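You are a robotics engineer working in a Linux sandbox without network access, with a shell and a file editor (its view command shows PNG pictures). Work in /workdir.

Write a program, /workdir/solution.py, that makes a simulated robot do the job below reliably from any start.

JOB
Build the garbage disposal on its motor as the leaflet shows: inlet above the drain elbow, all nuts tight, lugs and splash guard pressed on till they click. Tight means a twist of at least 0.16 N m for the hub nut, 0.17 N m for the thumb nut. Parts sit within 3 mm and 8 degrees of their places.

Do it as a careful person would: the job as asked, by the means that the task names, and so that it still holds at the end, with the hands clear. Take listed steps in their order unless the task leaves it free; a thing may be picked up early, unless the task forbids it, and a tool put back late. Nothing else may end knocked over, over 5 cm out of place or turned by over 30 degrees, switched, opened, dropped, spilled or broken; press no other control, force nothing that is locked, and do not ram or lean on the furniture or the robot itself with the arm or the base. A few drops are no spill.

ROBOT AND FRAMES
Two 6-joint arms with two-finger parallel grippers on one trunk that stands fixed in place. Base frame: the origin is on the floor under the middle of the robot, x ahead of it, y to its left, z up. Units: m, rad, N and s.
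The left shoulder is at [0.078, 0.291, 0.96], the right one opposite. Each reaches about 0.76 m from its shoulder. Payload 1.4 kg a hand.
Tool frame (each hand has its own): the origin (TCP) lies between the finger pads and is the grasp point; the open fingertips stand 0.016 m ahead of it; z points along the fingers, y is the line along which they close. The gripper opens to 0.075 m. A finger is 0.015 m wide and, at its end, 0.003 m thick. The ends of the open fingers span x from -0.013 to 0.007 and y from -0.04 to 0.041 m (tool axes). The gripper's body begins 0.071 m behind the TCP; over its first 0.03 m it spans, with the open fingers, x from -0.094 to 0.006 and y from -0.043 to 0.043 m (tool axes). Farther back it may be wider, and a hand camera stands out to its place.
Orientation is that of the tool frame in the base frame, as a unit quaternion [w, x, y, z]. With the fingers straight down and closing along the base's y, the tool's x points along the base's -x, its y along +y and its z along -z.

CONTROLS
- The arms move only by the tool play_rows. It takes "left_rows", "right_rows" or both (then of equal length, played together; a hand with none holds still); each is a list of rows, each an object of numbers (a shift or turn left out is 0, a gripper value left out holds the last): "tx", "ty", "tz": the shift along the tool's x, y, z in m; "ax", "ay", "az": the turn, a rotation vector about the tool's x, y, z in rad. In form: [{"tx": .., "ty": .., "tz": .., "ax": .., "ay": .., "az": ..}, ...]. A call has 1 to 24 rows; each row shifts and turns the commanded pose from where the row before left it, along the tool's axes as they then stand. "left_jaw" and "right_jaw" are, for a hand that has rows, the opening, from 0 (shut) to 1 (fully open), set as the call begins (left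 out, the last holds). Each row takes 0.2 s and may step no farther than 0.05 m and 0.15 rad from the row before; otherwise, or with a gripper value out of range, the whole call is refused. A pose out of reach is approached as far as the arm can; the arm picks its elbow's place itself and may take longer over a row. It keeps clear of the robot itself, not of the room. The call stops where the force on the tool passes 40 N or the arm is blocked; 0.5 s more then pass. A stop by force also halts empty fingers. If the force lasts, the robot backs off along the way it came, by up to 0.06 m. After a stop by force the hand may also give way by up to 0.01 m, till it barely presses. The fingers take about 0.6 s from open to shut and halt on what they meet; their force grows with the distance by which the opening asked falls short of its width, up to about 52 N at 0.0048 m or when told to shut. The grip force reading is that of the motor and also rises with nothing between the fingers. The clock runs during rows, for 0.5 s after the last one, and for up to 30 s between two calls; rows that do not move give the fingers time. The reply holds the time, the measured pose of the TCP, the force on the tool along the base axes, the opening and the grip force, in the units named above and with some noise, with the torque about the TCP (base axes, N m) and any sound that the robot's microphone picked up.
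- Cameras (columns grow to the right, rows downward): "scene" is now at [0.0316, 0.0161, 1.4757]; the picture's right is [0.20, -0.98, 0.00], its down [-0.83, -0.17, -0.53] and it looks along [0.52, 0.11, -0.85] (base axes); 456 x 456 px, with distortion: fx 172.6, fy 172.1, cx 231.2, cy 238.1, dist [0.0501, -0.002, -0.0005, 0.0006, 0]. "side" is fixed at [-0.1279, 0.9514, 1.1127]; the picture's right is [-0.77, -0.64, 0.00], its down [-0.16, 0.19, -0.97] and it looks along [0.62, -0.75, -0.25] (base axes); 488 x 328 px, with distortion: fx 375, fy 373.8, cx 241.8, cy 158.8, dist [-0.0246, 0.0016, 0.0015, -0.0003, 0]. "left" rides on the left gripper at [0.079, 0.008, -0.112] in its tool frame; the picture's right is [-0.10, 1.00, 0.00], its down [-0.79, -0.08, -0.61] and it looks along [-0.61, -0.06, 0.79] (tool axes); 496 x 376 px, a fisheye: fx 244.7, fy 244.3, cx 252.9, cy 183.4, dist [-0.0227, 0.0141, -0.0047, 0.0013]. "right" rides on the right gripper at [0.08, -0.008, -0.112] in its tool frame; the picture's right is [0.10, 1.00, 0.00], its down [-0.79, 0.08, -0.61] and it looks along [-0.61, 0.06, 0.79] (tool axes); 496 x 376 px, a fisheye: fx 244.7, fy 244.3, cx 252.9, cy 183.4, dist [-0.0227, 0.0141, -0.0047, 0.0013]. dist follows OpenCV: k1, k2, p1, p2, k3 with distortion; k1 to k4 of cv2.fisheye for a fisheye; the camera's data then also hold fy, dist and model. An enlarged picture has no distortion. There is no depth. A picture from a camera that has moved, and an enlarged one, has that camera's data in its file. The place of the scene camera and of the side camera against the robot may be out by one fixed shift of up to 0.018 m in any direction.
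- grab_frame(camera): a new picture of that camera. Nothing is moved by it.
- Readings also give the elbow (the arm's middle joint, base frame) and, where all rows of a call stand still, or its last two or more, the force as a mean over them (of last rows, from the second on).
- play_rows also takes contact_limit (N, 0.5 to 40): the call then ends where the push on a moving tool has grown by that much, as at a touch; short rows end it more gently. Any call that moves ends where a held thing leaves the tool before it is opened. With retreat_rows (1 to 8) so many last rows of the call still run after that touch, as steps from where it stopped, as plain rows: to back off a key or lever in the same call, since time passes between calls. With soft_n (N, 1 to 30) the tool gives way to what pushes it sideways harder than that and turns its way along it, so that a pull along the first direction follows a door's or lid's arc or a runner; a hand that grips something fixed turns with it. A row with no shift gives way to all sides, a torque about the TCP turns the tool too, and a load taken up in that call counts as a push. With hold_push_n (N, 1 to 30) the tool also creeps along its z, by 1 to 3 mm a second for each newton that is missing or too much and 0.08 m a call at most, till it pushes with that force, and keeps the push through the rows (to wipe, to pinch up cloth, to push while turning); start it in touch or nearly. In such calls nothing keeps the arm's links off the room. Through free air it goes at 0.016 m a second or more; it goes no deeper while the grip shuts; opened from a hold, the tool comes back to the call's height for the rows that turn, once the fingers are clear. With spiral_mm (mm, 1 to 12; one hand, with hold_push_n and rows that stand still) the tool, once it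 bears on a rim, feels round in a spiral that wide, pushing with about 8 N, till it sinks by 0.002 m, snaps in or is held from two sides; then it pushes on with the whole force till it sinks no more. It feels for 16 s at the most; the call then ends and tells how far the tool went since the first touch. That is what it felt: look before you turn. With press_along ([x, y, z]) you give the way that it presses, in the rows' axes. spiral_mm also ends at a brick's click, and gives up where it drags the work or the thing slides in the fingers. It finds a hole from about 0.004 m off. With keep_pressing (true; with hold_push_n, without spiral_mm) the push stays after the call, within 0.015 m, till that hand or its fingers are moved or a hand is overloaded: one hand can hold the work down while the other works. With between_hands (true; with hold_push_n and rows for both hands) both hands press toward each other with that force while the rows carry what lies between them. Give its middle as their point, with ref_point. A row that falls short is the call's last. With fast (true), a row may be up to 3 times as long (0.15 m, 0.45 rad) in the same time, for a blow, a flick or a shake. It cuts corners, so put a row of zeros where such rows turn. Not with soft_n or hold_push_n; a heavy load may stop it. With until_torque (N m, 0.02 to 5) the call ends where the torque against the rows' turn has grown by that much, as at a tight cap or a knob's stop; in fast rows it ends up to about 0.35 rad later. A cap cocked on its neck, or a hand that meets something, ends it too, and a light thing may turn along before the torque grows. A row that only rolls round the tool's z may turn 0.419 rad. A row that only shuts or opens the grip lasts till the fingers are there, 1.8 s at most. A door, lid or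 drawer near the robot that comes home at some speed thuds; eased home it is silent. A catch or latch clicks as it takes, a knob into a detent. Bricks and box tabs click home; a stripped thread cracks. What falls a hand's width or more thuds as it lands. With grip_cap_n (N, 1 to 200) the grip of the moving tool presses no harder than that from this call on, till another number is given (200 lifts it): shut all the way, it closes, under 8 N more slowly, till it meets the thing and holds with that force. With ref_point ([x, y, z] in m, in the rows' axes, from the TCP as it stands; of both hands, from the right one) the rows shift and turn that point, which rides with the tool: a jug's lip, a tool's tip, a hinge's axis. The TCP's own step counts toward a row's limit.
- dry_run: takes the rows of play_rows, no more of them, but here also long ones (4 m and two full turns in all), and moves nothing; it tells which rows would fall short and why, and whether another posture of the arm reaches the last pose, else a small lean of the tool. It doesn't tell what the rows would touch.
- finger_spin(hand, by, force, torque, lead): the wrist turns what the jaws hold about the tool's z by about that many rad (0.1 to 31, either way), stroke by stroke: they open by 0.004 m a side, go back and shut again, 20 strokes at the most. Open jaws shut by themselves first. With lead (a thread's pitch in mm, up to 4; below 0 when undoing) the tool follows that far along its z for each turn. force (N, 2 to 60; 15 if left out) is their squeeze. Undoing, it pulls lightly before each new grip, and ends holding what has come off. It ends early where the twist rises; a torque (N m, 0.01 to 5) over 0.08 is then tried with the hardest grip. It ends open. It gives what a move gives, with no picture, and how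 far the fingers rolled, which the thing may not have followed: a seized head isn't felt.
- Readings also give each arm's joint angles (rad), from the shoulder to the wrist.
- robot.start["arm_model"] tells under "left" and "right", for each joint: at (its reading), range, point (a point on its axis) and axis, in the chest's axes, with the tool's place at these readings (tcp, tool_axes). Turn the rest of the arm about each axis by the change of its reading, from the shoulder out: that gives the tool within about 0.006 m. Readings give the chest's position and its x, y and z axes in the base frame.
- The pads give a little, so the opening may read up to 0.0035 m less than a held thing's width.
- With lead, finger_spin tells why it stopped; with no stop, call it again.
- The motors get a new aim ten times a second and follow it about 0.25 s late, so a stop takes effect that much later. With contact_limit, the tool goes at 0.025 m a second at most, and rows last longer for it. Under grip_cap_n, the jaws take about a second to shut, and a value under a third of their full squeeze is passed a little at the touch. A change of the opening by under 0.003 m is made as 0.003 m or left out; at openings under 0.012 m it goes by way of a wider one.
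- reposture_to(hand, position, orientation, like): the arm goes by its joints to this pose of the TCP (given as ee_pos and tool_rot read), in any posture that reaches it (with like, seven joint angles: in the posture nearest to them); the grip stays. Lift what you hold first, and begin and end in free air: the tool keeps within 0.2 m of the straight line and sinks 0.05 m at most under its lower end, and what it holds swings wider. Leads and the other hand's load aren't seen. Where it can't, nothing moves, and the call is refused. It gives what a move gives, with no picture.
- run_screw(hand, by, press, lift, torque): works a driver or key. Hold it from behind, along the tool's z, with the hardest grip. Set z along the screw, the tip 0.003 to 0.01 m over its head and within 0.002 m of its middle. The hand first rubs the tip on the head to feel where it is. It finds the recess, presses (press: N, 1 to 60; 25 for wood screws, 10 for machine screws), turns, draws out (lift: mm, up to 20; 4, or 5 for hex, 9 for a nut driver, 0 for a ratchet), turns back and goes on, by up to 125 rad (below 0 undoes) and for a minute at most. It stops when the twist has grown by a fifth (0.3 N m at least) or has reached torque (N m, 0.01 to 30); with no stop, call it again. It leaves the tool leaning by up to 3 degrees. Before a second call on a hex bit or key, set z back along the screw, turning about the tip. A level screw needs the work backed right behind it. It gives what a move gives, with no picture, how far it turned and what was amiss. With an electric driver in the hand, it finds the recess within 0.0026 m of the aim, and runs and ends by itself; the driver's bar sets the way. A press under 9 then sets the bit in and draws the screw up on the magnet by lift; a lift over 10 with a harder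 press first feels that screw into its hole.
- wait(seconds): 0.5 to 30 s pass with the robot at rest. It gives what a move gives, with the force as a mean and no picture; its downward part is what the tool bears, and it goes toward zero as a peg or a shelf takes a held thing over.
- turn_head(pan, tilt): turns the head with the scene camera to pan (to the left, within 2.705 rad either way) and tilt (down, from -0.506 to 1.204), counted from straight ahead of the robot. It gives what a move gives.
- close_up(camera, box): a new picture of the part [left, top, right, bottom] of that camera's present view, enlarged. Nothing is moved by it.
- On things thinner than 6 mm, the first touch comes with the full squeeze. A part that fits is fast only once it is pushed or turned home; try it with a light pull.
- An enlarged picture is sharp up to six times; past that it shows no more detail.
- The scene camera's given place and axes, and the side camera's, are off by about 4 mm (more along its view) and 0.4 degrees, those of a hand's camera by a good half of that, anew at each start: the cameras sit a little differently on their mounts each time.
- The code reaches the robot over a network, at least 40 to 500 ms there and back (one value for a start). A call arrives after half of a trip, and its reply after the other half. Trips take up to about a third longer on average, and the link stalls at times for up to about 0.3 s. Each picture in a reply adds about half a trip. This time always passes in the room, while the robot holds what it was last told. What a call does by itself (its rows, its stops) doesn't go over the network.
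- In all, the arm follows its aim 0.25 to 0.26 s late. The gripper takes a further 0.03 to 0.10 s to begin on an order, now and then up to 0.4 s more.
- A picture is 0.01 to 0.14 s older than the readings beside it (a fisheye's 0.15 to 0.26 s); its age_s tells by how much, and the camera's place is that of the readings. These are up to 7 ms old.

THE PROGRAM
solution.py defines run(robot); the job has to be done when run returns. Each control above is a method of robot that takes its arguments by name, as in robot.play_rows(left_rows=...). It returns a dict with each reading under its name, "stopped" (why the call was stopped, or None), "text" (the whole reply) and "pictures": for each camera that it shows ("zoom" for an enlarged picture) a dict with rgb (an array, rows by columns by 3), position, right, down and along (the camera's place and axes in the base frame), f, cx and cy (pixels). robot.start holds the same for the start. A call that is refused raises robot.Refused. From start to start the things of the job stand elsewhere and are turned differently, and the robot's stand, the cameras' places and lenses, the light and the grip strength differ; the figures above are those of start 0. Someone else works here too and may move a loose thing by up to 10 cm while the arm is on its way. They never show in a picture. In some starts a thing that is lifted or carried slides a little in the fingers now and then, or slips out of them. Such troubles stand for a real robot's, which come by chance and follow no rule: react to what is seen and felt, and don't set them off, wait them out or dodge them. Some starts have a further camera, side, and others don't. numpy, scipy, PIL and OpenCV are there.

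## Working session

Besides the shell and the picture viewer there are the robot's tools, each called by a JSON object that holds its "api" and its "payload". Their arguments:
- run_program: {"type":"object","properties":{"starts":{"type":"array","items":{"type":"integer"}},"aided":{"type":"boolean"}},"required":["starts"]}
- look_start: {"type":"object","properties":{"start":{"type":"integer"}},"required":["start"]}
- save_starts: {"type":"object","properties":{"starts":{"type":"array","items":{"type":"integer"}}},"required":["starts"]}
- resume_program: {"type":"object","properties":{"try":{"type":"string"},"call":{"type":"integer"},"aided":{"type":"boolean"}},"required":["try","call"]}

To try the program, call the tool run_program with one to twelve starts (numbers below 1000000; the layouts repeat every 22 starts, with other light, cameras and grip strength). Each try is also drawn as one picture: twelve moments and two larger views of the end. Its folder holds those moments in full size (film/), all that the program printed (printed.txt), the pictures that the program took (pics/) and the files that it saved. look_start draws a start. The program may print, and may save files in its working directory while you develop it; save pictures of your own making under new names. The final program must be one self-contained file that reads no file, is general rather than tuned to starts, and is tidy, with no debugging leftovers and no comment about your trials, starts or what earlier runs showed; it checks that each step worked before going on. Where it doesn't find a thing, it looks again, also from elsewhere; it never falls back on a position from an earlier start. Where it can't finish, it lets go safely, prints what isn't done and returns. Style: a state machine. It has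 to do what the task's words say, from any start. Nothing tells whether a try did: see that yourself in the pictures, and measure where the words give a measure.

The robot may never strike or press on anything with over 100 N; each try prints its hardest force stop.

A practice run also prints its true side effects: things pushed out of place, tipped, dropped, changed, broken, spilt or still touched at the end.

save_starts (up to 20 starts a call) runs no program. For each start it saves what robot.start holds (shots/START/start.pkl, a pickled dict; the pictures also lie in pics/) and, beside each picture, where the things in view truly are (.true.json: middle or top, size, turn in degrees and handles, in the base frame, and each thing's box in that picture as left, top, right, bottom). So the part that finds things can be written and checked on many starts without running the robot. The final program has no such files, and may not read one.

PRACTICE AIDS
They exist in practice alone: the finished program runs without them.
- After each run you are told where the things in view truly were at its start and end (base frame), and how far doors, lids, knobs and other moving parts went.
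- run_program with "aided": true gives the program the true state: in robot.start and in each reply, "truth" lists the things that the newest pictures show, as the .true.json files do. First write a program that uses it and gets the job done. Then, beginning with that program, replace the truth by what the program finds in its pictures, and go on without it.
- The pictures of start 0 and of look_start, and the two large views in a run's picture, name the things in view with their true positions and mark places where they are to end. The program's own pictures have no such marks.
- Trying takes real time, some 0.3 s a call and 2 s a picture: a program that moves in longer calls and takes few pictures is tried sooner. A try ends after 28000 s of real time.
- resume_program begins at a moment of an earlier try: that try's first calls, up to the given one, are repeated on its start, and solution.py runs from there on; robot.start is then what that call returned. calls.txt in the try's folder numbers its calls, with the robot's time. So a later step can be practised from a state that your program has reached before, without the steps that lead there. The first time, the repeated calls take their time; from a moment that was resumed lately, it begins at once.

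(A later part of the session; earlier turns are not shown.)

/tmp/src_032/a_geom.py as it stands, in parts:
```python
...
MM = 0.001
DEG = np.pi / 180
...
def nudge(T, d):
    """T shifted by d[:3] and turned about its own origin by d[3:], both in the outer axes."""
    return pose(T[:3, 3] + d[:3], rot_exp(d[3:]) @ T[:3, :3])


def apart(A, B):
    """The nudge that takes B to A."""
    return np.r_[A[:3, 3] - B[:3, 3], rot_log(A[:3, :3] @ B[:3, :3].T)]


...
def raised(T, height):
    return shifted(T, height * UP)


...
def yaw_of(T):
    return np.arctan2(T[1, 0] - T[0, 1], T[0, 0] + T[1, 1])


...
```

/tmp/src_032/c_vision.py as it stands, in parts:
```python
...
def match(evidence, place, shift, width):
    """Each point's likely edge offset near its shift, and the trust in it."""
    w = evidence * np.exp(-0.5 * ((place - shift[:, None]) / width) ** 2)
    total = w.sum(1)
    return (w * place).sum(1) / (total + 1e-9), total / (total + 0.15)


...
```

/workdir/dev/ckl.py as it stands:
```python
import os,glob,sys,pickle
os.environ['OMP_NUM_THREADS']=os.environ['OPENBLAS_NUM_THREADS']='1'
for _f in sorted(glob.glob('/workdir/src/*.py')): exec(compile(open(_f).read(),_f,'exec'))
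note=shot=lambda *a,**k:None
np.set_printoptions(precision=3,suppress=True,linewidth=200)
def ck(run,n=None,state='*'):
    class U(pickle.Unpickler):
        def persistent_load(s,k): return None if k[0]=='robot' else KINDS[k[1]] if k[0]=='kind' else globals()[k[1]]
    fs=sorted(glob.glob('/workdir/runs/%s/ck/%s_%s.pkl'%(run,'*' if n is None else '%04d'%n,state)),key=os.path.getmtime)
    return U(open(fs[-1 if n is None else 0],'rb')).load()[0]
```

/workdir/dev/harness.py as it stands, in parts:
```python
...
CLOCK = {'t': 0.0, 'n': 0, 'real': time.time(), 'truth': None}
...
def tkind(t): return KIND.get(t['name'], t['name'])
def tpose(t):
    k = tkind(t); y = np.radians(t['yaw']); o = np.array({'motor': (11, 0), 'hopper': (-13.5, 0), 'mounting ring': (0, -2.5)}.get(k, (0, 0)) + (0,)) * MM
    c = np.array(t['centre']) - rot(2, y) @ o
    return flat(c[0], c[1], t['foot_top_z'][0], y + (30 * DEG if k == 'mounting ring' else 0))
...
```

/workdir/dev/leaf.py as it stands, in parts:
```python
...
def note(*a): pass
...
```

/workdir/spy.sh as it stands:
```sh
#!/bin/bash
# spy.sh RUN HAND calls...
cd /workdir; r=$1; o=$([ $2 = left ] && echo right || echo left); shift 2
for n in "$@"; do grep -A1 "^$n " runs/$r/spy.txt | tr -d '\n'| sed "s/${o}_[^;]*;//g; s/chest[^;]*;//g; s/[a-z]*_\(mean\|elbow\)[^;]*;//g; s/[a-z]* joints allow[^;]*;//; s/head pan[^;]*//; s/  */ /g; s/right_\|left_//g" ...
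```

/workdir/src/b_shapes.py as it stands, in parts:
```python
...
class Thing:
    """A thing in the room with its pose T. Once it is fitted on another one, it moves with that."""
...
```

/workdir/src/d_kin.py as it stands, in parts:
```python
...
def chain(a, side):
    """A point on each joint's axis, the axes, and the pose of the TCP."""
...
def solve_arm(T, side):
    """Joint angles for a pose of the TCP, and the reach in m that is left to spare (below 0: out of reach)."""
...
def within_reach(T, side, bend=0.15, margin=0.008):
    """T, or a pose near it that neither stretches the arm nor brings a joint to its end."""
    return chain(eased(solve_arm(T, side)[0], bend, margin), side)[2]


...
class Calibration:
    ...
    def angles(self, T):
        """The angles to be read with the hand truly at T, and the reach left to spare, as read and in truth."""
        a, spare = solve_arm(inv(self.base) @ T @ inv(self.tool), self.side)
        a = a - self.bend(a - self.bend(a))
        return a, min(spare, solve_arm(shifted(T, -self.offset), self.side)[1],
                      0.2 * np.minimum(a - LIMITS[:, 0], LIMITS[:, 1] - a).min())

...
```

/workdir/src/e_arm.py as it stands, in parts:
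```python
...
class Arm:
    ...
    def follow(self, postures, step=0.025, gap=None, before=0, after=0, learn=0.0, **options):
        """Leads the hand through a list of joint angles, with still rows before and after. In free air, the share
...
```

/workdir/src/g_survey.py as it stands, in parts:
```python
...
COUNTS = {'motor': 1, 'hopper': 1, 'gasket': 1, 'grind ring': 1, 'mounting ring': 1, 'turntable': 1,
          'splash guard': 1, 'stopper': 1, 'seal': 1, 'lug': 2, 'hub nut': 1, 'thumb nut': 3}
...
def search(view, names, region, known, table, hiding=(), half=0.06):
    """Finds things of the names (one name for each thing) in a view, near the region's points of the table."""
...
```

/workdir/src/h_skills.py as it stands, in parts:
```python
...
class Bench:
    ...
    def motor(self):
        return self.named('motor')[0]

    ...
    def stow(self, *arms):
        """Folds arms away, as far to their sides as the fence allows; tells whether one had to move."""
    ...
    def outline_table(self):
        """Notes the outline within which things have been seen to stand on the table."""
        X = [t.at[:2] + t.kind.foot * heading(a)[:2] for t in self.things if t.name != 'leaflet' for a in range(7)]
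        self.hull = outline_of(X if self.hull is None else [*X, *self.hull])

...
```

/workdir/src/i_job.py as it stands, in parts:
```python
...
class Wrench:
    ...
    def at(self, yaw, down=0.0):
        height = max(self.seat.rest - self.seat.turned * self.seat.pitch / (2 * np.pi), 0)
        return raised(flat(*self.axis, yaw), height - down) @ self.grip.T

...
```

```bash
cd /workdir; ./spy.sh 043_start40 right 417 418 419 420 421 422 514 515 516 517 518 519 520; ls runs/043_start40/ck | grep -E "^0(41|50|51|56|57)"; python3 - <<'E'
exec(open('dev/ckl.py').read())
j=ck('043_start40',418,'run_down')
w=j.wrench; arm=w.arm
print('first,last',w.first,w.last,'lead',arm.lead)
for y in np.linspace(w.first,w.last,5):
    T=w.at(y); a,sp=arm.model.angles(T)
    cmd=within_reach(nudge(chain(a,arm.side)[2],arm.lead),arm.side)
    print(round(y,2),a,round(sp*1e3,1),solve_arm(cmd,arm.side), T[:3,3])
print(arm.model.errors/np.r_[[DEG]*6,[MM]*3,[DEG]*3,[MM]*3,[DEG]*3,[DEG]*6])
print(j.motor.T, yaw_of(j.motor.T)/DEG)
E
```

```text
417 play_rows {'rows': 6} t: 734.6; ee_pos: [0.5711, -0.1859, 0.9664]; tool_rot: [0.253, -0.047, 0.966, 0.014]; force: [-0.2, 0.0, -0.6]; ft_torque: [0.0, 0.01, 0.05]; finger_gap: 0.036; finger_force: 0.0; joint angles: [0.23, 0.73, 0.0, 0.92, 0.984, 1.634, 0.117]; 

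418 play_rows {'rows': 7} t: 736.8; ee_pos: [0.5717, -0.1862, 0.9492]; tool_rot: [0.252, -0.047, 0.967, 0.012]; force: [-3.8, -1.2, -2.5]; ft_torque: [0.01, -0.04, 0.01]; finger_gap: 0.036; finger_force: 0.0; joint angles: [0.23, 0.724, 0.0, 0.997, 0.915, 1.637, 0.117]; 

419 play_rows {'rows': 2, 'fast': True, 'jaw': 0.48} t: 738.0; ee_pos: [0.5718, -0.1861, 0.9494]; tool_rot: [0.252, -0.047, 0.967, 0.012]; force: [-1.3, -0.2, -0.5]; ft_torque: [0.01, -0.01, 0.04]; finger_gap: 0.036; finger_force: 0.1; joint angles: [0.23, 0.723, 0.0, 0.998, 0.915, 1.637, 0.117]; 

420 play_rows {'rows': 5, 'fast': True, 'grip_cap_n': 25, 'jaw': 0.0} t: 740.5; ee_pos: [0.5807, -0.1809, 0.961]; tool_rot: [0.254, 0.39, 0.885, -0.023]; force: [7.7, 2.4, 2.8]; ft_torque: [-0.16, 0.05, 0.13]; finger_gap: 0.0239; finger_force: 22.8; joint angles: [0.265, 0.848, 0.0, 0.721, 1.183, 1.922, 1.026]; 

421 play_rows {'rows': 4, 'fast': True, 'jaw': 0.48} t: 742.3; ee_pos: [0.5742, -0.1851, 0.9548]; tool_rot: [0.259, -0.046, 0.965, 0.015]; force: [7.4, 3.1, 3.8]; ft_torque: [-0.04, 0.08, -0.09]; finger_gap: 0.036; finger_force: 0.0; joint angles: [0.23, 0.719, 0.0, 0.988, 0.913, 1.634, 0.12]; 

422 play_rows {'rows': 5, 'fast': True, 'grip_cap_n': 25, 'jaw': 0.0} t: 744.9; ee_pos: [0.5833, -0.1811, 0.9632]; tool_rot: [0.26, 0.389, 0.884, -0.019]; force: [5.2, 0.2, 2.0]; ft_torque: [-0.25, 0.1, 0.1]; finger_gap: 0.0236; finger_force: 20.2; joint angles: [0.264, 0.846, 0.0, 0.721, 1.173, 1.922, 1.021]; 

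514 play_rows {'rows': 2} t: 943.4; ee_pos: [0.5755, -0.1803, 0.9432]; tool_rot: [0.235, 0.382, 0.893, -0.039]; force: [-8.0, -2.2, -0.3]; ft_torque: [-0.31, 0.11, 0.34]; finger_gap: 0.0232; finger_force: 59.3; joint angles: [0.271, 0.881, 0.0, 0.721, 1.203, 1.922, 1.018]; 

515 play_rows {'rows': 2} t: 944.6; ee_pos: [0.5771, -0.1797, 0.9437]; tool_rot: [0.235, 0.407, 0.881, -0.042]; force: [-3.9, -1.4, -0.7]; ft_torque: [-0.32, 0.32, 0.38]; finger_gap: 0.0232; finger_force: 59.1; joint angles: [0.272, 0.904, 0.0, 0.675, 1.239, 1.937, 1.079]; 

516 play_rows {'rows': 1} t: 945.6; ee_pos: [0.5768, -0.1801, 0.9441]; tool_rot: [0.237, 0.406, 0.882, -0.04]; force: [8.8, 3.5, 4.4]; ft_torque: [-0.14, 0.48, -0.11]; finger_gap: 0.0232; finger_force: 59.2; joint angles: [0.272, 0.892, 0.0, 0.698, 1.223, 1.936, 1.073]; 

517 play_rows {'rows': 1, 'grip_cap_n': 200.0, 'jaw': 0.48} t: 946.7; ee_pos: [0.5733, -0.1807, 0.9426]; tool_rot: [0.231, 0.406, 0.883, -0.042]; force: [2.7, 0.6, 1.6]; ft_torque: [-0.05, 0.03, -0.02]; finger_gap: 0.0364; finger_force: 0.0; joint angles: [0.271, 0.892, 0.0, 0.702, 1.236, 1.93, 1.075]; 

518 play_rows {'rows': 3} t: 948.1; ee_pos: [0.6135, -0.1697, 0.9988]; tool_rot: [0.309, 0.415, 0.856, 0.025]; force: [-12.9, -4.6, -7.3]; ft_torque: [0.43, -1.4, -0.03]; finger_gap: 0.0364; finger_force: 0.0; joint angles: [0.271, 0.946, 0.0, 0.435, 1.232, 1.93, 1.075]; 

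519 close_up {'camera': 'right', 'box': [8.9601750163107, 0.0, 281.3331376962028, 272.3729626798921]} 0.73 times; it has an f, cx and cy of its own

520 play_rows {'rows': 1, 'grip_cap_n': 200.0, 'jaw': 0.6453333333333333} t: 950.3; ee_pos: [0.6067, -0.171, 0.9606]; tool_rot: [0.278, 0.411, 0.868, -0.003]; force: [9.0, 3.1, 3.3]; ft_torque: [-0.01, 0.14, 0.04]; finger_gap: 0.0364; finger_force: 0.0; joint angles: [0.272, 0.962, 0.0, 0.532, 1.206, 1.934, 1.073]; ; stops so far: 1, the hardest at 40 N; stopped in row 1 (right hand): the force on the tool passed its limit at 40 N (the readings are from after the stop); the commanded pose is now the measured one

0413_inspect.pkl
0414_screw.pkl
0418_run_down.pkl
0504_tighten.pkl
0518_inspect.pkl
0519_recover.pkl
0567_inspect.pkl
0568_screw.pkl
0572_run_down.pkl
0576_tighten.pkl
first,last 0.09390206411866076 -0.80609793588134 lead [ 0.001  0.001  0.002  0.005 -0.005 -0.009]
0.09 [ 0.23   0.721 -0.568 -0.66  -0.064 -0.118] 29.3 (array([ 0.23 ,  0.722, -0.576, -0.659, -0.065, -0.128]), np.float64(0.03631692288427507)) [ 0.558 -0.2    0.934]
-0.13 [ 0.241  0.735 -0.594 -0.629 -0.149 -0.339] 27.1 (array([ 0.242,  0.736, -0.603, -0.626, -0.15 , -0.35 ]), np.float64(0.03378064834409017)) [ 0.558 -0.199  0.934]
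-0.36 [ 0.252  0.764 -0.649 -0.565 -0.227 -0.565] 22.3 (array([ 0.253,  0.767, -0.66 , -0.561, -0.228, -0.575]), np.float64(0.0287637442987822)) [ 0.558 -0.198  0.934]
-0.58 [ 0.261  0.812 -0.738 -0.468 -0.294 -0.796] 15.1 (array([ 0.262,  0.816, -0.751, -0.461, -0.295, -0.806]), np.float64(0.021504854696471953)) [ 0.559 -0.197  0.934]
-0.81 [ 0.268  0.884 -0.873 -0.333 -0.347 -1.032] 5.9 (array([ 0.269,  0.89 , -0.891, -0.323, -0.347, -1.043]), np.float64(0.012399532828282656)) [ 0.56  -0.196  0.934]
[-0.231 -0.06   0.141  6.679  1.323 -0.223 15.942 -8.708 -3.653 -0.19  -0.274 -0.169  0.369  0.67  -0.255  0.176 -0.244 -0.031  0.     0.053  0.005  0.484 -0.219  0.   ]
[[ 0.003  1.     0.     0.48 ]
 [-1.     0.003  0.    -0.155]
 [ 0.     0.     1.     0.74 ]
 [ 0.     0.     0.     1.   ]] -89.81394688981074
```

```bash
cd /workdir; cat dev/x_j4.py; python3 - <<'E'
exec(open('dev/ckl.py').read())
import re
def parse(run,hand):
    out=[]
    txt=open('runs/%s/spy.txt'%run).read()
    for blk in re.split(r'\n(?=\d+ )',txt):
        m=re.match(r'(\d+) play_rows',blk)
        if not m or hand+'_rows' not in blk and "'rows'" not in blk: continue
        g=lambda k:(lambda m:np.array(eval(m.group(1))) if m else None)(re.search(hand+'_'+k+r': (\[[^\]]*\])',blk))
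        out.append((int(m.group(1)),g('joint angles'),g('force'),g('ft_torque')))
    return out
for n,q,F,M in parse('043_start40','right'):
    if n in (418,420,422,424,514,515,516,517,518,520,521,522) or 560<n<582:
        a=np.array([q[0],q[1],q[3]-np.pi/2,q[4]-np.pi/2,np.pi/2-q[5],-q[6]])
        p,ax,T=chain(a,-1)
        tau=np.cross(ax,T[:3,3]-p)@F+ax@M
        print(n,a,'tau',tau)
E
```

```text
def hook(job, state):
    arm = job.arms[0]; job.things = [Thing(tkind(t), tpose(t)) for t in CLOCK['truth'] if tkind(t) in COUNTS]
    job.outline_table(); job.stow(job.arms[1])
    note([(j['at'], j['range']) for j in job.head.robot.start['arm_model']['left']['joints']] if 'joints' in job.head.robot.start['arm_model']['left'] else job.head.robot.start['arm_model']['left'])
    for sh, el, a4, a5 in ((0.1, 0, 0, 0), (0.1, 0, 0.3, 0), (0.1, 0, 0, 1.1), (0.9, -0.8, 0, 0), (0.9, -0.8, 0.3, 1.1), (0.5, -0.8, 0, 0), (0.3, 0.0, 0, 0)):
        try:
            arm.restart(); now = arm.angles
            def go(a):
                n = 2 + int(np.abs(a - arm.angles).max() / .14); arm.follow(list(np.linspace(arm.angles, a, n)[1:]), .048, after=1)
            out = []
            for a3 in (-.4, -.25, -.18, -.12, -.06):
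                go(np.array([-.45, sh, el, a3, a4, a5])); arm.follow([], before=2)
                out.append('%.2f>%.3f (%.2f)' % (a3, arm.angles[3], job.head.robot.start and arm.twist * 0 + arm.force[0]))
            note(sh, el, a4, a5, *out)
            go(np.array([-.45, sh, el, -.4, a4, a5]))
        except Setback as s: note('setback', s)
    raise SystemExit
418 [ 0.23   0.724 -0.574 -0.656 -0.066 -0.117] tau [-0.172  1.263  1.612  1.074 -0.043  0.042]
420 [ 0.265  0.848 -0.85  -0.388 -0.351 -1.026] tau [ 0.466 -1.337 -2.19  -1.992 -0.02  -0.136]
422 [ 0.264  0.846 -0.85  -0.398 -0.351 -1.021] tau [-0.413 -0.854 -1.347 -1.166 -0.353  0.041]
424 [ 0.269  0.841 -0.817 -0.407 -0.347 -1.025] tau [-0.975  0.074  2.325  3.035 -0.463  0.715]
514 [ 0.271  0.881 -0.85  -0.368 -0.351 -1.018] tau [ 0.169  0.48   1.813  2.173 -0.192  0.766]
515 [ 0.272  0.904 -0.896 -0.332 -0.366 -1.079] tau [ 0.124  0.817  1.347  1.415 -0.156  0.715]
516 [ 0.272  0.892 -0.873 -0.348 -0.365 -1.073] tau [ 0.643 -1.894 -2.551 -1.989  0.103 -0.328]
517 [ 0.271  0.892 -0.869 -0.335 -0.359 -1.075] tau [-0.035 -0.818 -0.947 -0.703 -0.084 -0.104]
518 [ 0.271  0.946 -1.136 -0.339 -0.359 -1.075] tau [-0.89   2.005  2.551  2.314 -0.16   0.065]
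520 [ 0.272  0.962 -1.039 -0.365 -0.363 -1.073] tau [ 0.577 -1.641 -2.361 -2.317  0.163 -0.334]
521 [ 0.271  0.918 -1.    -0.407 -0.361 -1.075] tau [-0.301  0.657  0.655  0.479 -0.058  0.073]
522 [ 0.269  0.754 -0.857 -0.409 -0.359 -1.075] tau [ 0.281 -1.376 -2.694 -2.643  0.072 -0.416]
561 [ 0.59   0.646 -0.487 -0.58  -0.267 -0.724] tau [0.18  0.958 0.854 0.324 0.062 0.007]
564 [ 0.59   0.642 -0.449 -0.618 -0.272 -0.728] tau [ 0.097 -1.202 -1.171 -0.391 -0.097 -0.039]
565 [ 0.607  0.798 -0.731 -0.299 -0.387 -1.354] tau [-0.825  3.041  4.315  3.391 -0.211  0.725]
566 [ 0.607  0.798 -0.73  -0.292 -0.386 -1.356] tau [-0.548  1.15   2.492  2.337 -0.134  0.441]
567 [ 0.606  0.841 -0.985 -0.234 -0.387 -1.356] tau [-0.378  0.673 -0.174 -1.    -0.011 -0.395]
569 [ 0.559  0.815 -0.868 -0.274 -0.187 -0.717] tau [ 0.482 -1.72  -3.297 -3.275  0.148 -0.516]
571 [ 0.555  0.831 -0.861 -0.295 -0.185 -0.714] tau [-0.257  0.368  0.842  0.885 -0.096  0.076]
572 [ 0.555  0.81  -0.752 -0.384 -0.187 -0.709] tau [-0.315  0.731  0.602  0.269 -0.106  0.061]
573 [ 0.546  0.887 -0.903 -0.267  0.239  1.241] tau [ 1.13   3.899  6.34   5.369  0.291 -0.844]
574 [ 0.555  0.89  -0.901 -0.279 -0.295 -1.307] tau [-0.112  0.552  2.396  2.907 -0.047  0.563]
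575 [ 0.553  0.904 -0.915 -0.278 -0.303 -1.319] tau [0.377 0.226 0.684 0.777 0.129 0.146]
576 [ 0.508  0.908 -0.903 -0.234 -0.424 -1.824] tau [-6.281  1.871  2.605  2.121 -2.186  1.04 ]
577 [ 0.511  0.899 -0.901 -0.236 -0.42  -1.848] tau [-6.04   4.267  5.434  4.292 -1.997  1.435]
578 [ 0.442  0.672 -0.491 -0.658 -0.024  0.428] tau [ 0.61   0.257  0.201  0.053  0.262 -0.085]
579 [ 0.384  0.422 -0.115 -0.913  0.19   0.618] tau [ 2.166 -0.941 -2.59  -1.774  0.584  0.029]
580 [ 0.387  0.421 -0.121 -0.922  0.199  0.614] tau [ 1.692 -1.573 -3.395 -2.194  0.398  0.098]
581 [ 0.232  0.216  0.159 -0.932  0.466  0.862] tau [ 1.779 -5.293 -5.241 -1.696  1.234 -0.134]
```

```bash
cd /workdir; cat dev/x_osc.py; cat dev/tail.py; cat dev/harness.py | head -120; grep -l "osc\|>" runs/0[23]*/log.txt | head -3; for r in runs/*/log.txt; do if [ $(wc -l < $r) -lt 60 ]; then echo $r $(wc -l < $r); fi; done | tail -30
```

```text
def hook(job, state):
    arm = job.arms[0]; job.things = [Thing(tkind(t), tpose(t)) for t in CLOCK['truth'] if tkind(t) in COUNTS]
    def pz(spare, tilt=50, z=0.86):
        lo, hi = .3, .8
        for _ in range(20):
            r = (lo + hi) / 2; T = pose(arm.base * (1, 1, 0) + r * heading(-0.1) + z * UP, tool_axes(-0.1, tilt * DEG))
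            lo, hi = (r, hi) if arm.spare(T) > spare else (lo, r)
        return T
    def err(T): return apart(arm.T, T)
    def da(T): return ' '.join('%.0f' % v for v in 1e3 * (arm.angles - arm.model.angles(T)[0]))
    job.travel(arm, pz(.06, z=.95))
    for spare in (.04, .02, .01, .005):
        T = pz(spare); arm.lead = np.zeros(6); arm.move(raised(pz(spare + .004), .02), step=.03, after=2); note('SPARE', spare, T, err(raised(pz(spare + .004), .02)))
        for mode in ('q', 'slow', 'big'):
            a = arm.model.angles(T)[0]
            ks = dict(q=(1, -.8, .6, -.4, .2, 0), slow=(1.5, 1.5, -1.2, -1.2, .9, .9, -.6, -.6, .3, .3, 0), big=(2.4, -2, 1.6, -1.2, .8, -.4, .2, 0))[mode]
            for rep in range(2):
                arm.follow([a + (1 - 2 * rep) * k * QUIVER for k in ks], .045); e = [err(T)[:3]]; d = da(T)
                for k in range(2): arm.follow([], before=1); e.append(err(T)[:3])
                note(mode, *e, d, '/', da(T))
    job.travel(arm, pz(.06, z=.98))
    job.hull = None; job.outline_table()
    spot = min(free_spots(Thing('gasket', np.eye(4)), job.things, job.hull, [arm]), key=lambda p: abs(norm((p - arm.base)[:2]) - .48))
    for tilt in (35, 10):
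        T = pose(spot + .02 * UP, tool_axes(bearing(spot - arm.base), tilt * DEG))
        job.travel(arm, raised(T, .03), 0)
        arm.jiggle(raised(T, .03), raised(T, -.025)); T = arm.T; note('PRESS', tilt, T, norm((spot - arm.base)[:2]))
        try:
            for f in range(10, 39, 4):
                a = arm.pushing(T, -f * UP); arm.follow([a], .008, after=2); note(f, apart(arm.model.true_pose(a), arm.T), err(T), arm.force / 1e3)
        except Setback as s: note('stop', f, apart(arm.model.true_pose(a), T))
        arm.move(T, raised(T, .05), step=.015)
    raise SystemExit
_run = run
def run(robot):
    try: _run(robot)
    except SystemExit: pass
    except Exception: note('CRASH', ''.join(traceback.format_exc().splitlines(True)[-7:]))


# ================================================================ development harness
import pickle, json, os, sys, time, glob, traceback
np.set_printoptions(precision=2, suppress=True, linewidth=200)
CFG = json.load(open('/workdir/dev/cfg.json'))
LOG = open('log.txt', 'w', buffering=1)
CLOCK = {'t': 0.0, 'n': 0, 'real': time.time(), 'truth': None}
def _fmt(x):
    if isinstance(x, np.ndarray) and x.shape == (6,): return '[' + ' '.join('%.1f' % v for v in x[:3] * 1e3) + ' | ' + ' '.join('%.1f' % v for v in x[3:] / DEG) + ']'
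    if isinstance(x, np.ndarray) and x.shape == (4, 4): return '(%.1f %.1f %.1f y%.0f l%.1f)' % (*(x[:3, 3] * 1e3), yaw_of(x) / DEG, lean_of(x) / DEG)
    if isinstance(x, np.ndarray) and x.ndim == 1 and len(x) <= 3: return '[' + ' '.join('%.1f' % v for v in x * 1e3) + ']'
    if isinstance(x, tuple): return ' '.join(map(_fmt, x))
    if isinstance(x, (float, np.floating)): return '%.3g' % x
    return str(x)
def note(*a): print('%d %.0f' % (CLOCK['n'], CLOCK['t']), *map(_fmt, a), file=LOG)
def shot(view, items, tag, others=()):
    if CFG.get('fake'): return
    im = (255 * (view.rgb[..., ::-1] / 255.) ** .6).astype(np.uint8)
    for n, (m, T) in enumerate(items):
        try: X = outline(view, m, T, [it for j, it in enumerate(items) if j != n] + list(others), 250)[0]
        except Exception: continue
        for u in view.project(apply(T, X)):
            cv2.circle(im, (int(round(u[0] * 16)), int(round(u[1] * 16))), 11, [(0, 0, 255), (0, 200, 0), (255, 255, 0), (255, 0, 255)][n % 4], -1, cv2.LINE_AA, 4)
    os.makedirs('ov', exist_ok=True)
    cv2.imwrite('ov/%04d_%s.jpg' % (CLOCK['n'], tag.replace(' ', '')), im)
    if CFG.get('keep'): pickle.dump(dict(rgb=view.rgb, T=view.T, f=view.f, c=view.c, items=[T for m, T in items], tag=tag, truth=CLOCK['truth'], others=[(next((k for k, v in MESHES.items() if v is m), 'palm' if m is PALM else 'platform' if m is PLATFORM_SOLID[0] else float(2 * (m.ends[0, 0, 1] - .0039))), T) for m, T in others]), open('ov/%04d_%s.pkl' % (CLOCK['n'], tag.replace(' ', '')), 'wb'))
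class Spy:
    def __init__(s, robot): s.robot = robot; s.start = robot.start; s.Refused = robot.Refused; CLOCK['t'] = robot.start['t']; CLOCK['truth'] = robot.start.get('truth'); s.calls = open('spy.txt', 'w', buffering=1)
    def __getattr__(s, name):
        def call(**kw):
            r = getattr(s.robot, name)(**kw); CLOCK['n'] += 1; CLOCK['t'] = r.get('t', CLOCK['t'])
            if r.get('truth'): CLOCK['truth'] = r['truth']
            print(CLOCK['n'], name, {k: (len(v) if k.endswith('rows') else v) for k, v in kw.items()}, '\n   ', r['text'].replace('\n', '; '), file=s.calls)
            if r.get('stopped'): note('STOPPED', r['stopped'][:160])
            return r
        return call
KIND = {'disposal motor': 'motor', 'shaft seal': 'seal', 'chamber gasket': 'gasket', 'disposal hopper': 'hopper', 'disposal stopper': 'stopper', 'swivel lug': 'lug'}
def tkind(t): return KIND.get(t['name'], t['name'])
def tpose(t):
    k = tkind(t); y = np.radians(t['yaw']); o = np.array({'motor': (11, 0), 'hopper': (-13.5, 0), 'mounting ring': (0, -2.5)}.get(k, (0, 0)) + (0,)) * MM
    c = np.array(t['centre']) - rot(2, y) @ o
    return flat(c[0], c[1], t['foot_top_z'][0], y + (30 * DEG if k == 'mounting ring' else 0))
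def truth_of(name): return [(t['centre'], t['foot_top_z'], t['yaw'], t['tilt']) for t in CLOCK['truth'] or [] if tkind(t) == name]
class _P(pickle.Pickler):
    def persistent_id(s, o):
        if isinstance(o, Spy): return ('robot',)
        if isinstance(o, type) and o.__module__ == Arm.__module__: return ('cls', o.__name__)
        if isinstance(o, Kind): return ('kind', o.name)
def checkpoint(job, state):
    note('==', state.__name__, job.seat and job.seat.name, 'real %.0f cpu %.0f' % (time.time() - CLOCK['real'], time.process_time()))
    if CFG.get('fake'): return
    os.makedirs('ck', exist_ok=True)
    tr, job.trouble = job.trouble, job.trouble and (str(job.trouble), job.trouble.thing)
    with open('ck/%04d_%s.pkl' % (CLOCK['n'], state.__name__), 'wb') as f: _P(f).dump((job, state.__name__))
    job.trouble = tr
def restore(spy, src, n):
    CLOCK['n'] = n
    class U(pickle.Unpickler):
        def persistent_load(s, k): return spy if k[0] == 'robot' else KINDS[k[1]] if k[0] == 'kind' else globals()[k[1]]
    job, state = U(open(sorted(glob.glob('/workdir/runs/%s/ck/%04d_%s.pkl' % (src, n, CFG.get('state', '*'))), key=os.path.getmtime)[0], 'rb')).load()
    job.trouble = job.trouble and Setback(*job.trouble)
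    return job, state
def run(robot):
    spy = Spy(robot)
    if CFG.get('resume'): job, state = restore(spy, *CFG['resume'])
    else: job, state = Job(spy), 'start'
    if 'hook' in globals(): state = hook(job, state) or state
    job.run(getattr(job, state))
runs/025_start14/log.txt
runs/034_start2/log.txt
runs/037_start24/log.txt
runs/014_start14/log.txt 18
runs/015_start14/log.txt 20
runs/016_start14/log.txt 58
runs/017_start14/log.txt 23
runs/018_start14/log.txt 37
runs/020_start14/log.txt 58
runs/021_start14/log.txt 57
runs/022_start14/log.txt 17
runs/023_start14/log.txt 16
runs/024_start14/log.txt 28
runs/025_start14/log.txt 15
runs/029_start14/log.txt 54
runs/030_start14/log.txt 12
runs/031_start0/log.txt 7
runs/031_start11/log.txt 7
runs/031_start15/log.txt 7
runs/031_start17/log.txt 7
runs/031_start2/log.txt 7
runs/031_start21/log.txt 7
runs/031_start3/log.txt 7
runs/031_start7/log.txt 7
runs/033_start15/log.txt 38
runs/033_start3/log.txt 46
runs/034_start2/log.txt 13
runs/036_start24/log.txt 50
runs/036_start28/log.txt 46
runs/037_start24/log.txt 9
runs/038_start24/log.txt 6
runs/038_start3/log.txt 6
runs/040_start0/log.txt 1
```

```bash
cd /workdir; cat runs/034_start2/log.txt runs/037_start24/log.txt| cut -c1-400; cat runs/025_start14/log.txt | cut -c1-250; sed -n 1,130p src/h_skills.py
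```

```text
0 0 == start None real 0 cpu 1
1 0 fingers left 0.757 [1.3 -0.9 0.2 | -0.1 0.1 -0.0]
2 0 fingers right 0.66 [2.4 0.8 -0.1 | -0.2 0.1 0.0]
3 4 travel left 15 (85.2 412.2 1030.0 y0 l180.0) [-7.0 -32.5 -11.1 | -7.8 1.7 0.4]
4 8 STOPPED stopped in row 15 (right hand): the arm was blocked; the commanded pose is now the measured one
4 8 CRASH     ~~~~~~~~~~~^^^^^^^^^^^^^^^^^^^^^^^^^^^^^^^^^^^^^^^^^^^^^^^^^^^^^^^^
  File "solution.py", line 1719, in travel
    arm.follow(postures, 0.048, gap, after=1)
    ~~~~~~~~~~^^^^^^^^^^^^^^^^^^^^^^^^^^^^^^^
  File "solution.py", line 886, in follow
    raise Setback('the %s arm %s' % (self.name, stopped), lost)
<run_path>.Setback: the right arm stopped in row 15 (right hand): the arm was blocked; the commanded pose is now the measured one

1 2 travel right 7 (220.6 -349.7 1012.6 y0 l180.0) [-3.5 -0.6 1.3 | 0.2 0.3 -0.1]
1 2 {'at': [-0.03787, -0.15341, 0.0, 1.78163, 1.49138, 1.57673, -0.04485], 'range': [[-2.58309, 3.01942], [-1.53589, 2.05949], [0.0, 0.0], [0.03491, 3.05433], [-1.53589, 1.53589], [0.03491, 3.10669], [-2.05949, 2.05949]], 'point': [[0.06, 0.3, -0.0409], [0.08, 0.3007, 0.0], [0.08, 0.3007, 0.0], [0.0397, 0.2992, 0.2609], [0.2875, 0.3086, 0.3067], [0.3286, 0.3102, 0.2336], [0.2899, 0.3089, 0.1975]],
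11 15 0.1 0 0 0 -0.40>-0.394 (-1.30) -0.25>-0.258 (-0.10) -0.18>-0.184 (0.10) -0.12>-0.124 (-0.10) -0.06>-0.067 (0.70)
22 28 0.1 0 0.3 0 -0.40>-0.398 (-0.90) -0.25>-0.252 (-1.90) -0.18>-0.186 (0.40) -0.12>-0.130 (-0.20) -0.06>-0.063 (-0.50)
33 43 0.1 0 0 1.1 -0.40>-0.406 (1.10) -0.25>-0.263 (0.10) -0.18>-0.189 (0.20) -0.12>-0.135 (0.70) -0.06>-0.078 (1.30)
44 57 0.9 -0.8 0 0 -0.40>-0.418 (-11.40) -0.25>-0.245 (-2.10) -0.18>-0.183 (0.70) -0.12>-0.153 (2.00) -0.06>-0.160 (-3.40)
55 71 0.9 -0.8 0.3 1.1 -0.40>-0.421 (-2.50) -0.25>-0.262 (-1.40) -0.18>-0.187 (2.40) -0.12>-0.149 (-2.40) -0.06>-0.139 (2.60)
66 86 0.5 -0.8 0 0 -0.40>-0.409 (-0.30) -0.25>-0.266 (-2.50) -0.18>-0.202 (-0.20) -0.12>-0.138 (-2.70) -0.06>-0.113 (2.50)
77 100 0.3 0 0 0 -0.40>-0.397 (2.90) -0.25>-0.258 (0.80) -0.18>-0.186 (2.70) -0.12>-0.127 (0.60) -0.06>-0.077 (0.30)
235 388 assembly 0.727 418 [-1.7 1.1 0.2 | -0.1 0.1 -0.1]
235 388 RESULT hub nut 0.735 [-0.3 0.2 -0.4 | 1.3 1.0 -20.5] [([0.388, 0.298, 0.898], [0.892, 0.905], 15.0, 0)]
235 388 == CHECKPOINT done hub nut real 9 cpu 1
235 388 plan grind ring left 10 1.41 [-177.6 247.8 278.5 | -37.7 0.5 -3.0]
236 392 travel left 9 (332.7 485.7 809.0 y26 l170.0) [-4.6 -1.4 -2.1 | -0.2 0.7 0.4]
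237 392 self left 0.309 382 [-4.8 5.2 -2.9 | -0.4 -1.1 -1.3]
238 392 sight grind ring 0.109 715 [0.4 14.6 7.5 | 1.1 0.4 1.0]
238 392 CRASH     b.pick(arm,thing,tr.grip,force)
    ~~~~~~^^^^^^^^^^^^^^^^^^^^^^^^^
  File "solution.py", line 1176, in pick
    seen = self.sight(arm, thing)
  File "solution.py", line 1152, in sight
    raise Setback('the %s is not where it was' % thing.name)
<run_path>.Setback: the grind ring is not where it was



FOLDED = np.array([-0.22, 0.36, -0.18, 0, 0])


def unshaded(eye, X, things):
    """Which points of the table show from the point eye past the tall things."""
    clear = np.ones(len(X), bool)
    for thing in (t for t in things if t.name in PIPES):
        for height in np.array([0.2, 0.55, 0.9]) * thing.kind.height:
            passing = X + (eye - X) * height / (eye[2] - TABLE_Z)
            clear &= norm((passing - thing.at)[:, :2]) > thing.kind.foot + 0.015
    return clear


def in_sight(eye, X):
    """Which points a hand's camera at the pose eye has near and in view beside its fingers."""
    x, y, z = apply(inv(eye), X).T
    return (np.abs(x) < 0.9 * z) & (y < -0.12 * z) & (y > -0.8 * z) & (z < 0.6)


def showing(eye, X, solids):
    """The share of the points that show past the solids from the camera pose eye."""
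    return 1 - hidden(View(np.zeros((1, 1, 3)), eye, 300.0, 0, 0), X, solids).mean()


def lookouts(arm, obstacles, fence, rolls=(-1.2, -0.6, 0, 0.6, 1.2)):
    """Poses in free air from which the hand's camera overlooks the table."""
    poses = [pose(arm.base + radius * heading(swing) + 0.04 * UP, tool_axes(swing, tilt) @ rot(2, roll))
             for swing in np.arange(-1.2, 1.3, 0.2) for roll in rolls
             for radius, tilt in ((0.22, 0), (0.3, 0), (0.3, 0.35), (0.37, 0.1), (0.45, 0.4), (0.54, 0.7))]
    return [T for T in poses if (T[0, 3] > 0.24 or T[1, 3] * arm.side > 0.28) and arm.spare(T) > 0.012
            and depth_inside(fence, hand_ends(T)).min() > 0
            and obstacles.room(T, FULL_GAP) > 0.039 and obstacles.elbow_room(arm, arm.model.angles(T)[0]) > 0.03]


def as_held(arm, goal):
    """A goal for the held thing, turned by as much as the thing is turned in the fingers."""
    return goal @ flat(0, 0, 0, yaw_of(arm.grip.T @ arm.hold))


# ---------------------------------------------------------------- handling things

class Bench:
    """The arms, the head, what is known of the things, and the basic ways to find and move them."""

    def __init__(self, robot):
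        self.head, self.arms = Head(robot), [Arm(robot, name) for name in SIDES]
        self.things, self.hull = [], None

    def named(self, name):
        return [t for t in self.things if t.name == name]

    @property
    def motor(self):
        return self.named('motor')[0]

    def others(self, *left_out):
        return [t for t in self.things if t not in left_out]

    def missing(self):
        return [name for name, count in COUNTS.items() for _ in range(count - len(self.named(name)))]

    def planner(self, thing, *left_out):
        return Planner(self.arms, thing, self.others(*left_out))

    # ---- getting about

    @property
    def fence(self):
        """An outline within which a hand meets no wall: over the robot's platform, and round the parts' place."""
        X = [(x, y) for x in PLATFORM[:, 0] for y in PLATFORM[:, 1] + (0.06, -0.06)]
        if self.hull is not None:
            X += [p + 0.21 * heading(a)[:2] for p in self.hull for a in np.arange(12) * np.pi / 6]
        return outline_of(X)

    def travel(self, arm, goal, gap=None):
        """Takes the hand to the goal through free air."""
        postures = way_to(arm, goal, Obstacles(self.others(arm.held)), max(gap or 0, arm.gap), self.fence)
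        arm.follow(postures, 0.048, gap, after=1)
        note('travel', arm.name, len(postures), goal, apart(goal, arm.T))  #DBG
        miss = apart(arm.model.true_pose(postures[-1]), arm.T)
        if norm(miss[:3]) > 0.03 or norm(miss[3:]) > 3 * DEG:
            note('RESTART')  #DBG
            arm.restart()
            arm.follow(postures[-1:], after=1)

    def stow(self, *arms):
        """Folds arms away, as far to their sides as the fence allows; tells whether one had to move."""
        moved = False
        for arm in arms:
            homes = [np.r_[swing * arm.side, FOLDED] for swing in (1.45, 1.05, 0.65, 0.3)]
            home = next((a for a in homes if depth_inside(self.fence, chain(a, arm.side)[0][3]) > 0), homes[-1])
            if np.abs(arm.angles - home).max() > 0.15:
                self.travel(arm, arm.model.true_pose(home))
                moved = True
        return moved

    def reach(self, arm, goal, gap=None):
        self.stow(*(other for other in self.arms if other is not arm))
        self.travel(arm, goal, gap)

    # ---- finding things

    def bulk(self):
        return [solid for arm in self.arms for solid in arm.bulk()]

    def outline_table(self):
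        """Notes the outline within which things have been seen to stand on the table."""
        X = [t.at[:2] + t.kind.foot * heading(a)[:2] for t in self.things if t.name != 'leaflet' for a in range(7)]
        self.hull = outline_of(X if self.hull is None else [*X, *self.hull])

    def survey(self):
        """Checks the known things and seeks the missing ones with the scene camera."""
        self.stow(*self.arms)
        wide, hiding, first = self.head.wide_view(), self.bulk(), self.hull is None
        bare = self.head.bare = self.head.find_table(wide)
        if not self.named('leaflet'):
            self.things += self.head.find_leaflet(wide, hiding)
        view = self.head.table_view(bare)
        for thing in [t for t in self.things if t.loose and all(t is not arm.held for arm in self.arms)]:
            if self.is_gone(view, thing, hiding):
                self.things.remove(thing)
        self.things += search(view, self.missing(), bare, self.things, self.head.table)
        note('survey', self.missing()); shot(view, [t.solid for t in self.things], 'survey')  #DBG
        if len(self.things) < 4:
            raise Setback('too few of the parts show')
        if first:
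            self.head.straighten(view, self.things)
        self.outline_table()
```

```bash
cd /workdir; cat > dev/x_far.py <<'E'
def hook(job, state):
    arm = job.arms[1]; job.things = [Thing(tkind(t), tpose(t)) for t in CLOCK['truth'] if tkind(t) in COUNTS]
    job.outline_table(); job.stow(job.arms[0])
    sw = -0.12
    def go(a, step=.04):
        n = 2 + int(np.abs(a - arm.angles).max() / .12); arm.follow(list(np.linspace(arm.angles, a, n)[1:]), step, after=1)
    def da(a): return '(' + ' '.join('%.0f' % v for v in 1e3 * (arm.angles - a)) + ')'
    go(np.array([sw, .3, -.1, -.6, 0, 0]))
    for a in ([sw, .72, -.57, -.66, -.06, -.12], [sw, .81, -.74, -.47, -.29, -.8], [sw, .884, -.873, -.333, -.347, -1.03], [sw, .884, -.873, -.333, 0, 0], [sw, .884, -.873, -.6, -.347, -1.03],
              [sw, .7, -.6, -.25, -.347, -1.03], [sw, .946, -1.136, -.5, -.359, -1.075], [sw, .946, -1.136, -.15, -.359, -1.075]):
        a = np.array(a)
        try:
            go(a); out = [da(a)]
            for k in range(4): arm.follow([], before=1); out.append(da(a))
            note('POSE', a.tolist(), '\n    ', *out, apart(arm.read, chain(a, -1)[2]), arm.force / 1e3)
        except Setback as s: note('setback', s)
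    a = np.array([sw, .892, -.869, -.335, -.359, -1.075]); go(a); arm.follow([], before=3); note('before lift', da(a))
    b, spare = solve_arm(raised(chain(a, -1)[2], .038), -1); note('lift to', b.tolist(), spare)
    arm.follow([b], .015); out = [da(b)]
    for k in range(5): arm.follow([], before=1); out.append(da(b))
    note(*out, apart(arm.read, chain(b, -1)[2]))
    raise SystemExit
E
./build.sh dev dev/x_far.py; cat build.sh
```

```text
#!/bin/bash
# build.sh dev [extra files] | final
cd /workdir
if [ "$1" = final ]; then cat src/*.py | grep -v '#DBG' > solution.py; else shift; cat src/*.py dev/harness.py "$@" dev/tail.py > solution.py; fi
python3 -m pyflakes solution.py 2>/dev/null | grep -v 'imported but unused'; python3 -c "compile(open('solution.py').read(),'s','exec')"
```

{"api": "run_program", "payload": {"starts": [40], "aided": true}}

```text
start 40: the program ran to its end; ended at 52 s after 39 calls; force stops 3, the hardest at 40 N; side effects: none; picture: runs/044_start40/film.png
truly, at the start (base frame, m): disposal motor middle [0.491, -0.16, 0.823], turned -90.0 degrees; shaft seal middle [0.324, -0.052, 0.745], turned -116.0 degrees; turntable middle [0.505, -0.358, 0.748], turned 91.0 degrees; grind ring middle [0.302, 0.057, 0.756], turned -2.0 degrees; chamber gasket middle [0.314, 0.244, 0.744], turned -48.0 degrees; disposal hopper middle [0.614, 0.17, 0.782], turned 142.0 degrees; mounting ring middle [0.539, -0.521, 0.748], turned 177.0 degrees; disposal stopper middle [0.316, -0.253, 0.755], turned -70.0 degrees; swivel lug middle [0.453, 0.061, 0.745], turned 12.0 degrees; swivel lug middle [0.656, -0.158, 0.745], turned -118.0 degrees; hub nut middle [0.308, -0.549, 0.746], turned -175.0 degrees; thumb nut middle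 [0.311, -0.416, 0.754], turned 64.0 degrees; thumb nut middle [0.397, -0.011, 0.754], turned -164.0 degrees; thumb nut middle [0.279, -0.481, 0.754], turned 39.0 degrees; splash guard middle [0.406, -0.497, 0.75], turned -87.0 degrees
truly, at the end (base frame, m): disposal motor middle [0.491, -0.16, 0.823], turned -90.0 degrees; shaft seal middle [0.324, -0.052, 0.745], turned -116.0 degrees; turntable middle [0.505, -0.358, 0.748], turned 91.0 degrees; grind ring middle [0.302, 0.057, 0.756], turned -2.0 degrees; chamber gasket middle [0.314, 0.244, 0.744], turned -48.0 degrees; disposal hopper middle [0.614, 0.17, 0.782], turned 142.0 degrees; mounting ring middle [0.539, -0.521, 0.748], turned 177.0 degrees; disposal stopper middle [0.316, -0.253, 0.755], turned -70.0 degrees; swivel lug middle [0.453, 0.061, 0.745], turned 12.0 degrees; swivel lug middle [0.656, -0.158, 0.745], turned -118.0 degrees; hub nut middle [0.308, -0.549, 0.746], turned -175.0 degrees; thumb nut middle [0.311, -0.416, 0.754], turned 64.0 degrees; thumb nut middle [0.397, -0.011, 0.754], turned -164.0 degrees; thumb nut middle [0.279, -0.481, 0.754], turned 39.0 degrees; splash guard middle [0.406, -0.497, 0.75], turned -87.0 degrees; disposal leaflet middle [0.722, -0.503, 0.873], turned -89.0 degrees
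```

```bash
cd /workdir; cat runs/044_start40/log.txt | cut -c1-300
```

```text
1 2 travel left 6 (202.5 408.3 1001.0 y37 l177.7) [0.5 0.1 0.6 | 0.2 -0.4 0.2]
7 11 POSE [-0.12, 0.72, -0.57, -0.66, -0.06, -0.12] 
     (-2 -6 27 -13 11 8) (-2 -7 29 -15 11 8) (-2 -7 27 -14 11 8) (-3 -6 27 -14 11 9) (-2 -6 26 -13 11 8) [-2.2 0.7 -4.4 | 0.4 0.3 0.6] [-9.7 1.2 -4.0]
12 17 POSE [-0.12, 0.81, -0.74, -0.47, -0.29, -0.8] 
     (-0 -6 7 -5 6 3) (-1 -5 5 -5 5 3) (-1 -5 5 -5 5 3) (-1 -5 5 -5 5 3) (-1 -5 4 -4 5 3) [0.3 0.4 1.3 | 0.2 -0.3 0.3] [-4.3 0.3 -2.1]
17 23 POSE [-0.12, 0.884, -0.873, -0.333, -0.347, -1.03] 
     (0 -14 34 -15 2 1) (0 -12 26 -12 3 2) (0 -11 24 -11 3 2) (1 -13 29 -15 2 2) (1 -12 26 -14 2 2) [-1.4 0.8 -1.1 | 0.1 0.1 0.2] [-11.9 1.3 -4.1]
22 29 POSE [-0.12, 0.884, -0.873, -0.333, 0.0, 0.0] 
     (0 3 -1 0 -2 -8) (0 3 -1 0 -2 -8) (0 3 -0 -1 -2 -8) (0 2 1 -1 -2 -8) (0 2 1 -1 -2 -8) [0.0 0.0 -1.2 | 0.0 0.1 -0.4] [2.9 0.3 1.9]
27 36 POSE [-0.12, 0.884, -0.873, -0.6, -0.347, -1.03] 
     (-2 -2 -3 5 7 -0) (0 -2 -4 5 5 -0) (0 -2 -4 5 5 -0) (0 -2 -5 6 5 -0) (0 -2 -5 6 5 -0) [-0.2 1.1 2.3 | 0.2 -0.1 0.2] [-4.9 -0.7 -1.3]
32 42 POSE [-0.12, 0.7, -0.6, -0.25, -0.347, -1.03] 
     (-2 14 -13 9 3 1) (-1 14 -12 9 2 1) (-1 14 -12 9 2 1) (-1 14 -12 9 2 1) (-0 12 -7 6 1 1) [-0.0 0.1 -3.4 | 0.1 0.6 0.0] [3.2 0.4 0.9]
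35 46 STOPPED stopped in row 1 (right hand): the force on the tool passed its limit at 40 N (the readings are from after the stop); the commanded pose is now the measured one
35 46 setback the right arm stopped in row 1 (right hand): the force on the tool passed its limit at 40 N (the readings are from after the stop); the commanded pose is now the measured one
36 48 STOPPED stopped in row 4 (right hand): the force on the tool passed its limit at 40 N (the readings are from after the stop); the commanded pose is now the measured one
36 48 setback the right arm stopped in row 4 (right hand): the force on the tool passed its limit at 40 N (the readings are from after the stop); the commanded pose is now the measured one
38 50 before lift (-2 -20 -25 37 2 0)
38 50 lift to [-0.11999999999999993, 1.0517573217579121, -1.3306253189347235, -0.03313200282318851, -0.359, -1.0750000000000002] -0.00408
39 52 STOPPED stopped in row 3 (right hand): the force on the tool passed its limit at 40 N (the readings are from after the stop); the commanded pose is now the measured one
39 52 CRASH                                     ~~~~^^^^^^^^^^^^
  File "solution.py", line 2694, in hook
    arm.follow([b], .015); out = [da(b)]
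    ~~~~~~~~~~^^^^^^^^^^^
  File "solution.py", line 911, in follow
    raise Setback('the %s arm %s' % (self.name, stopped), lost)
<run_path>.Setback: the right arm stopped in row 3 (right hand): the force on the tool passed its limit at 40 N (the readings are from after the stop); the commanded pose is now the measured one
```

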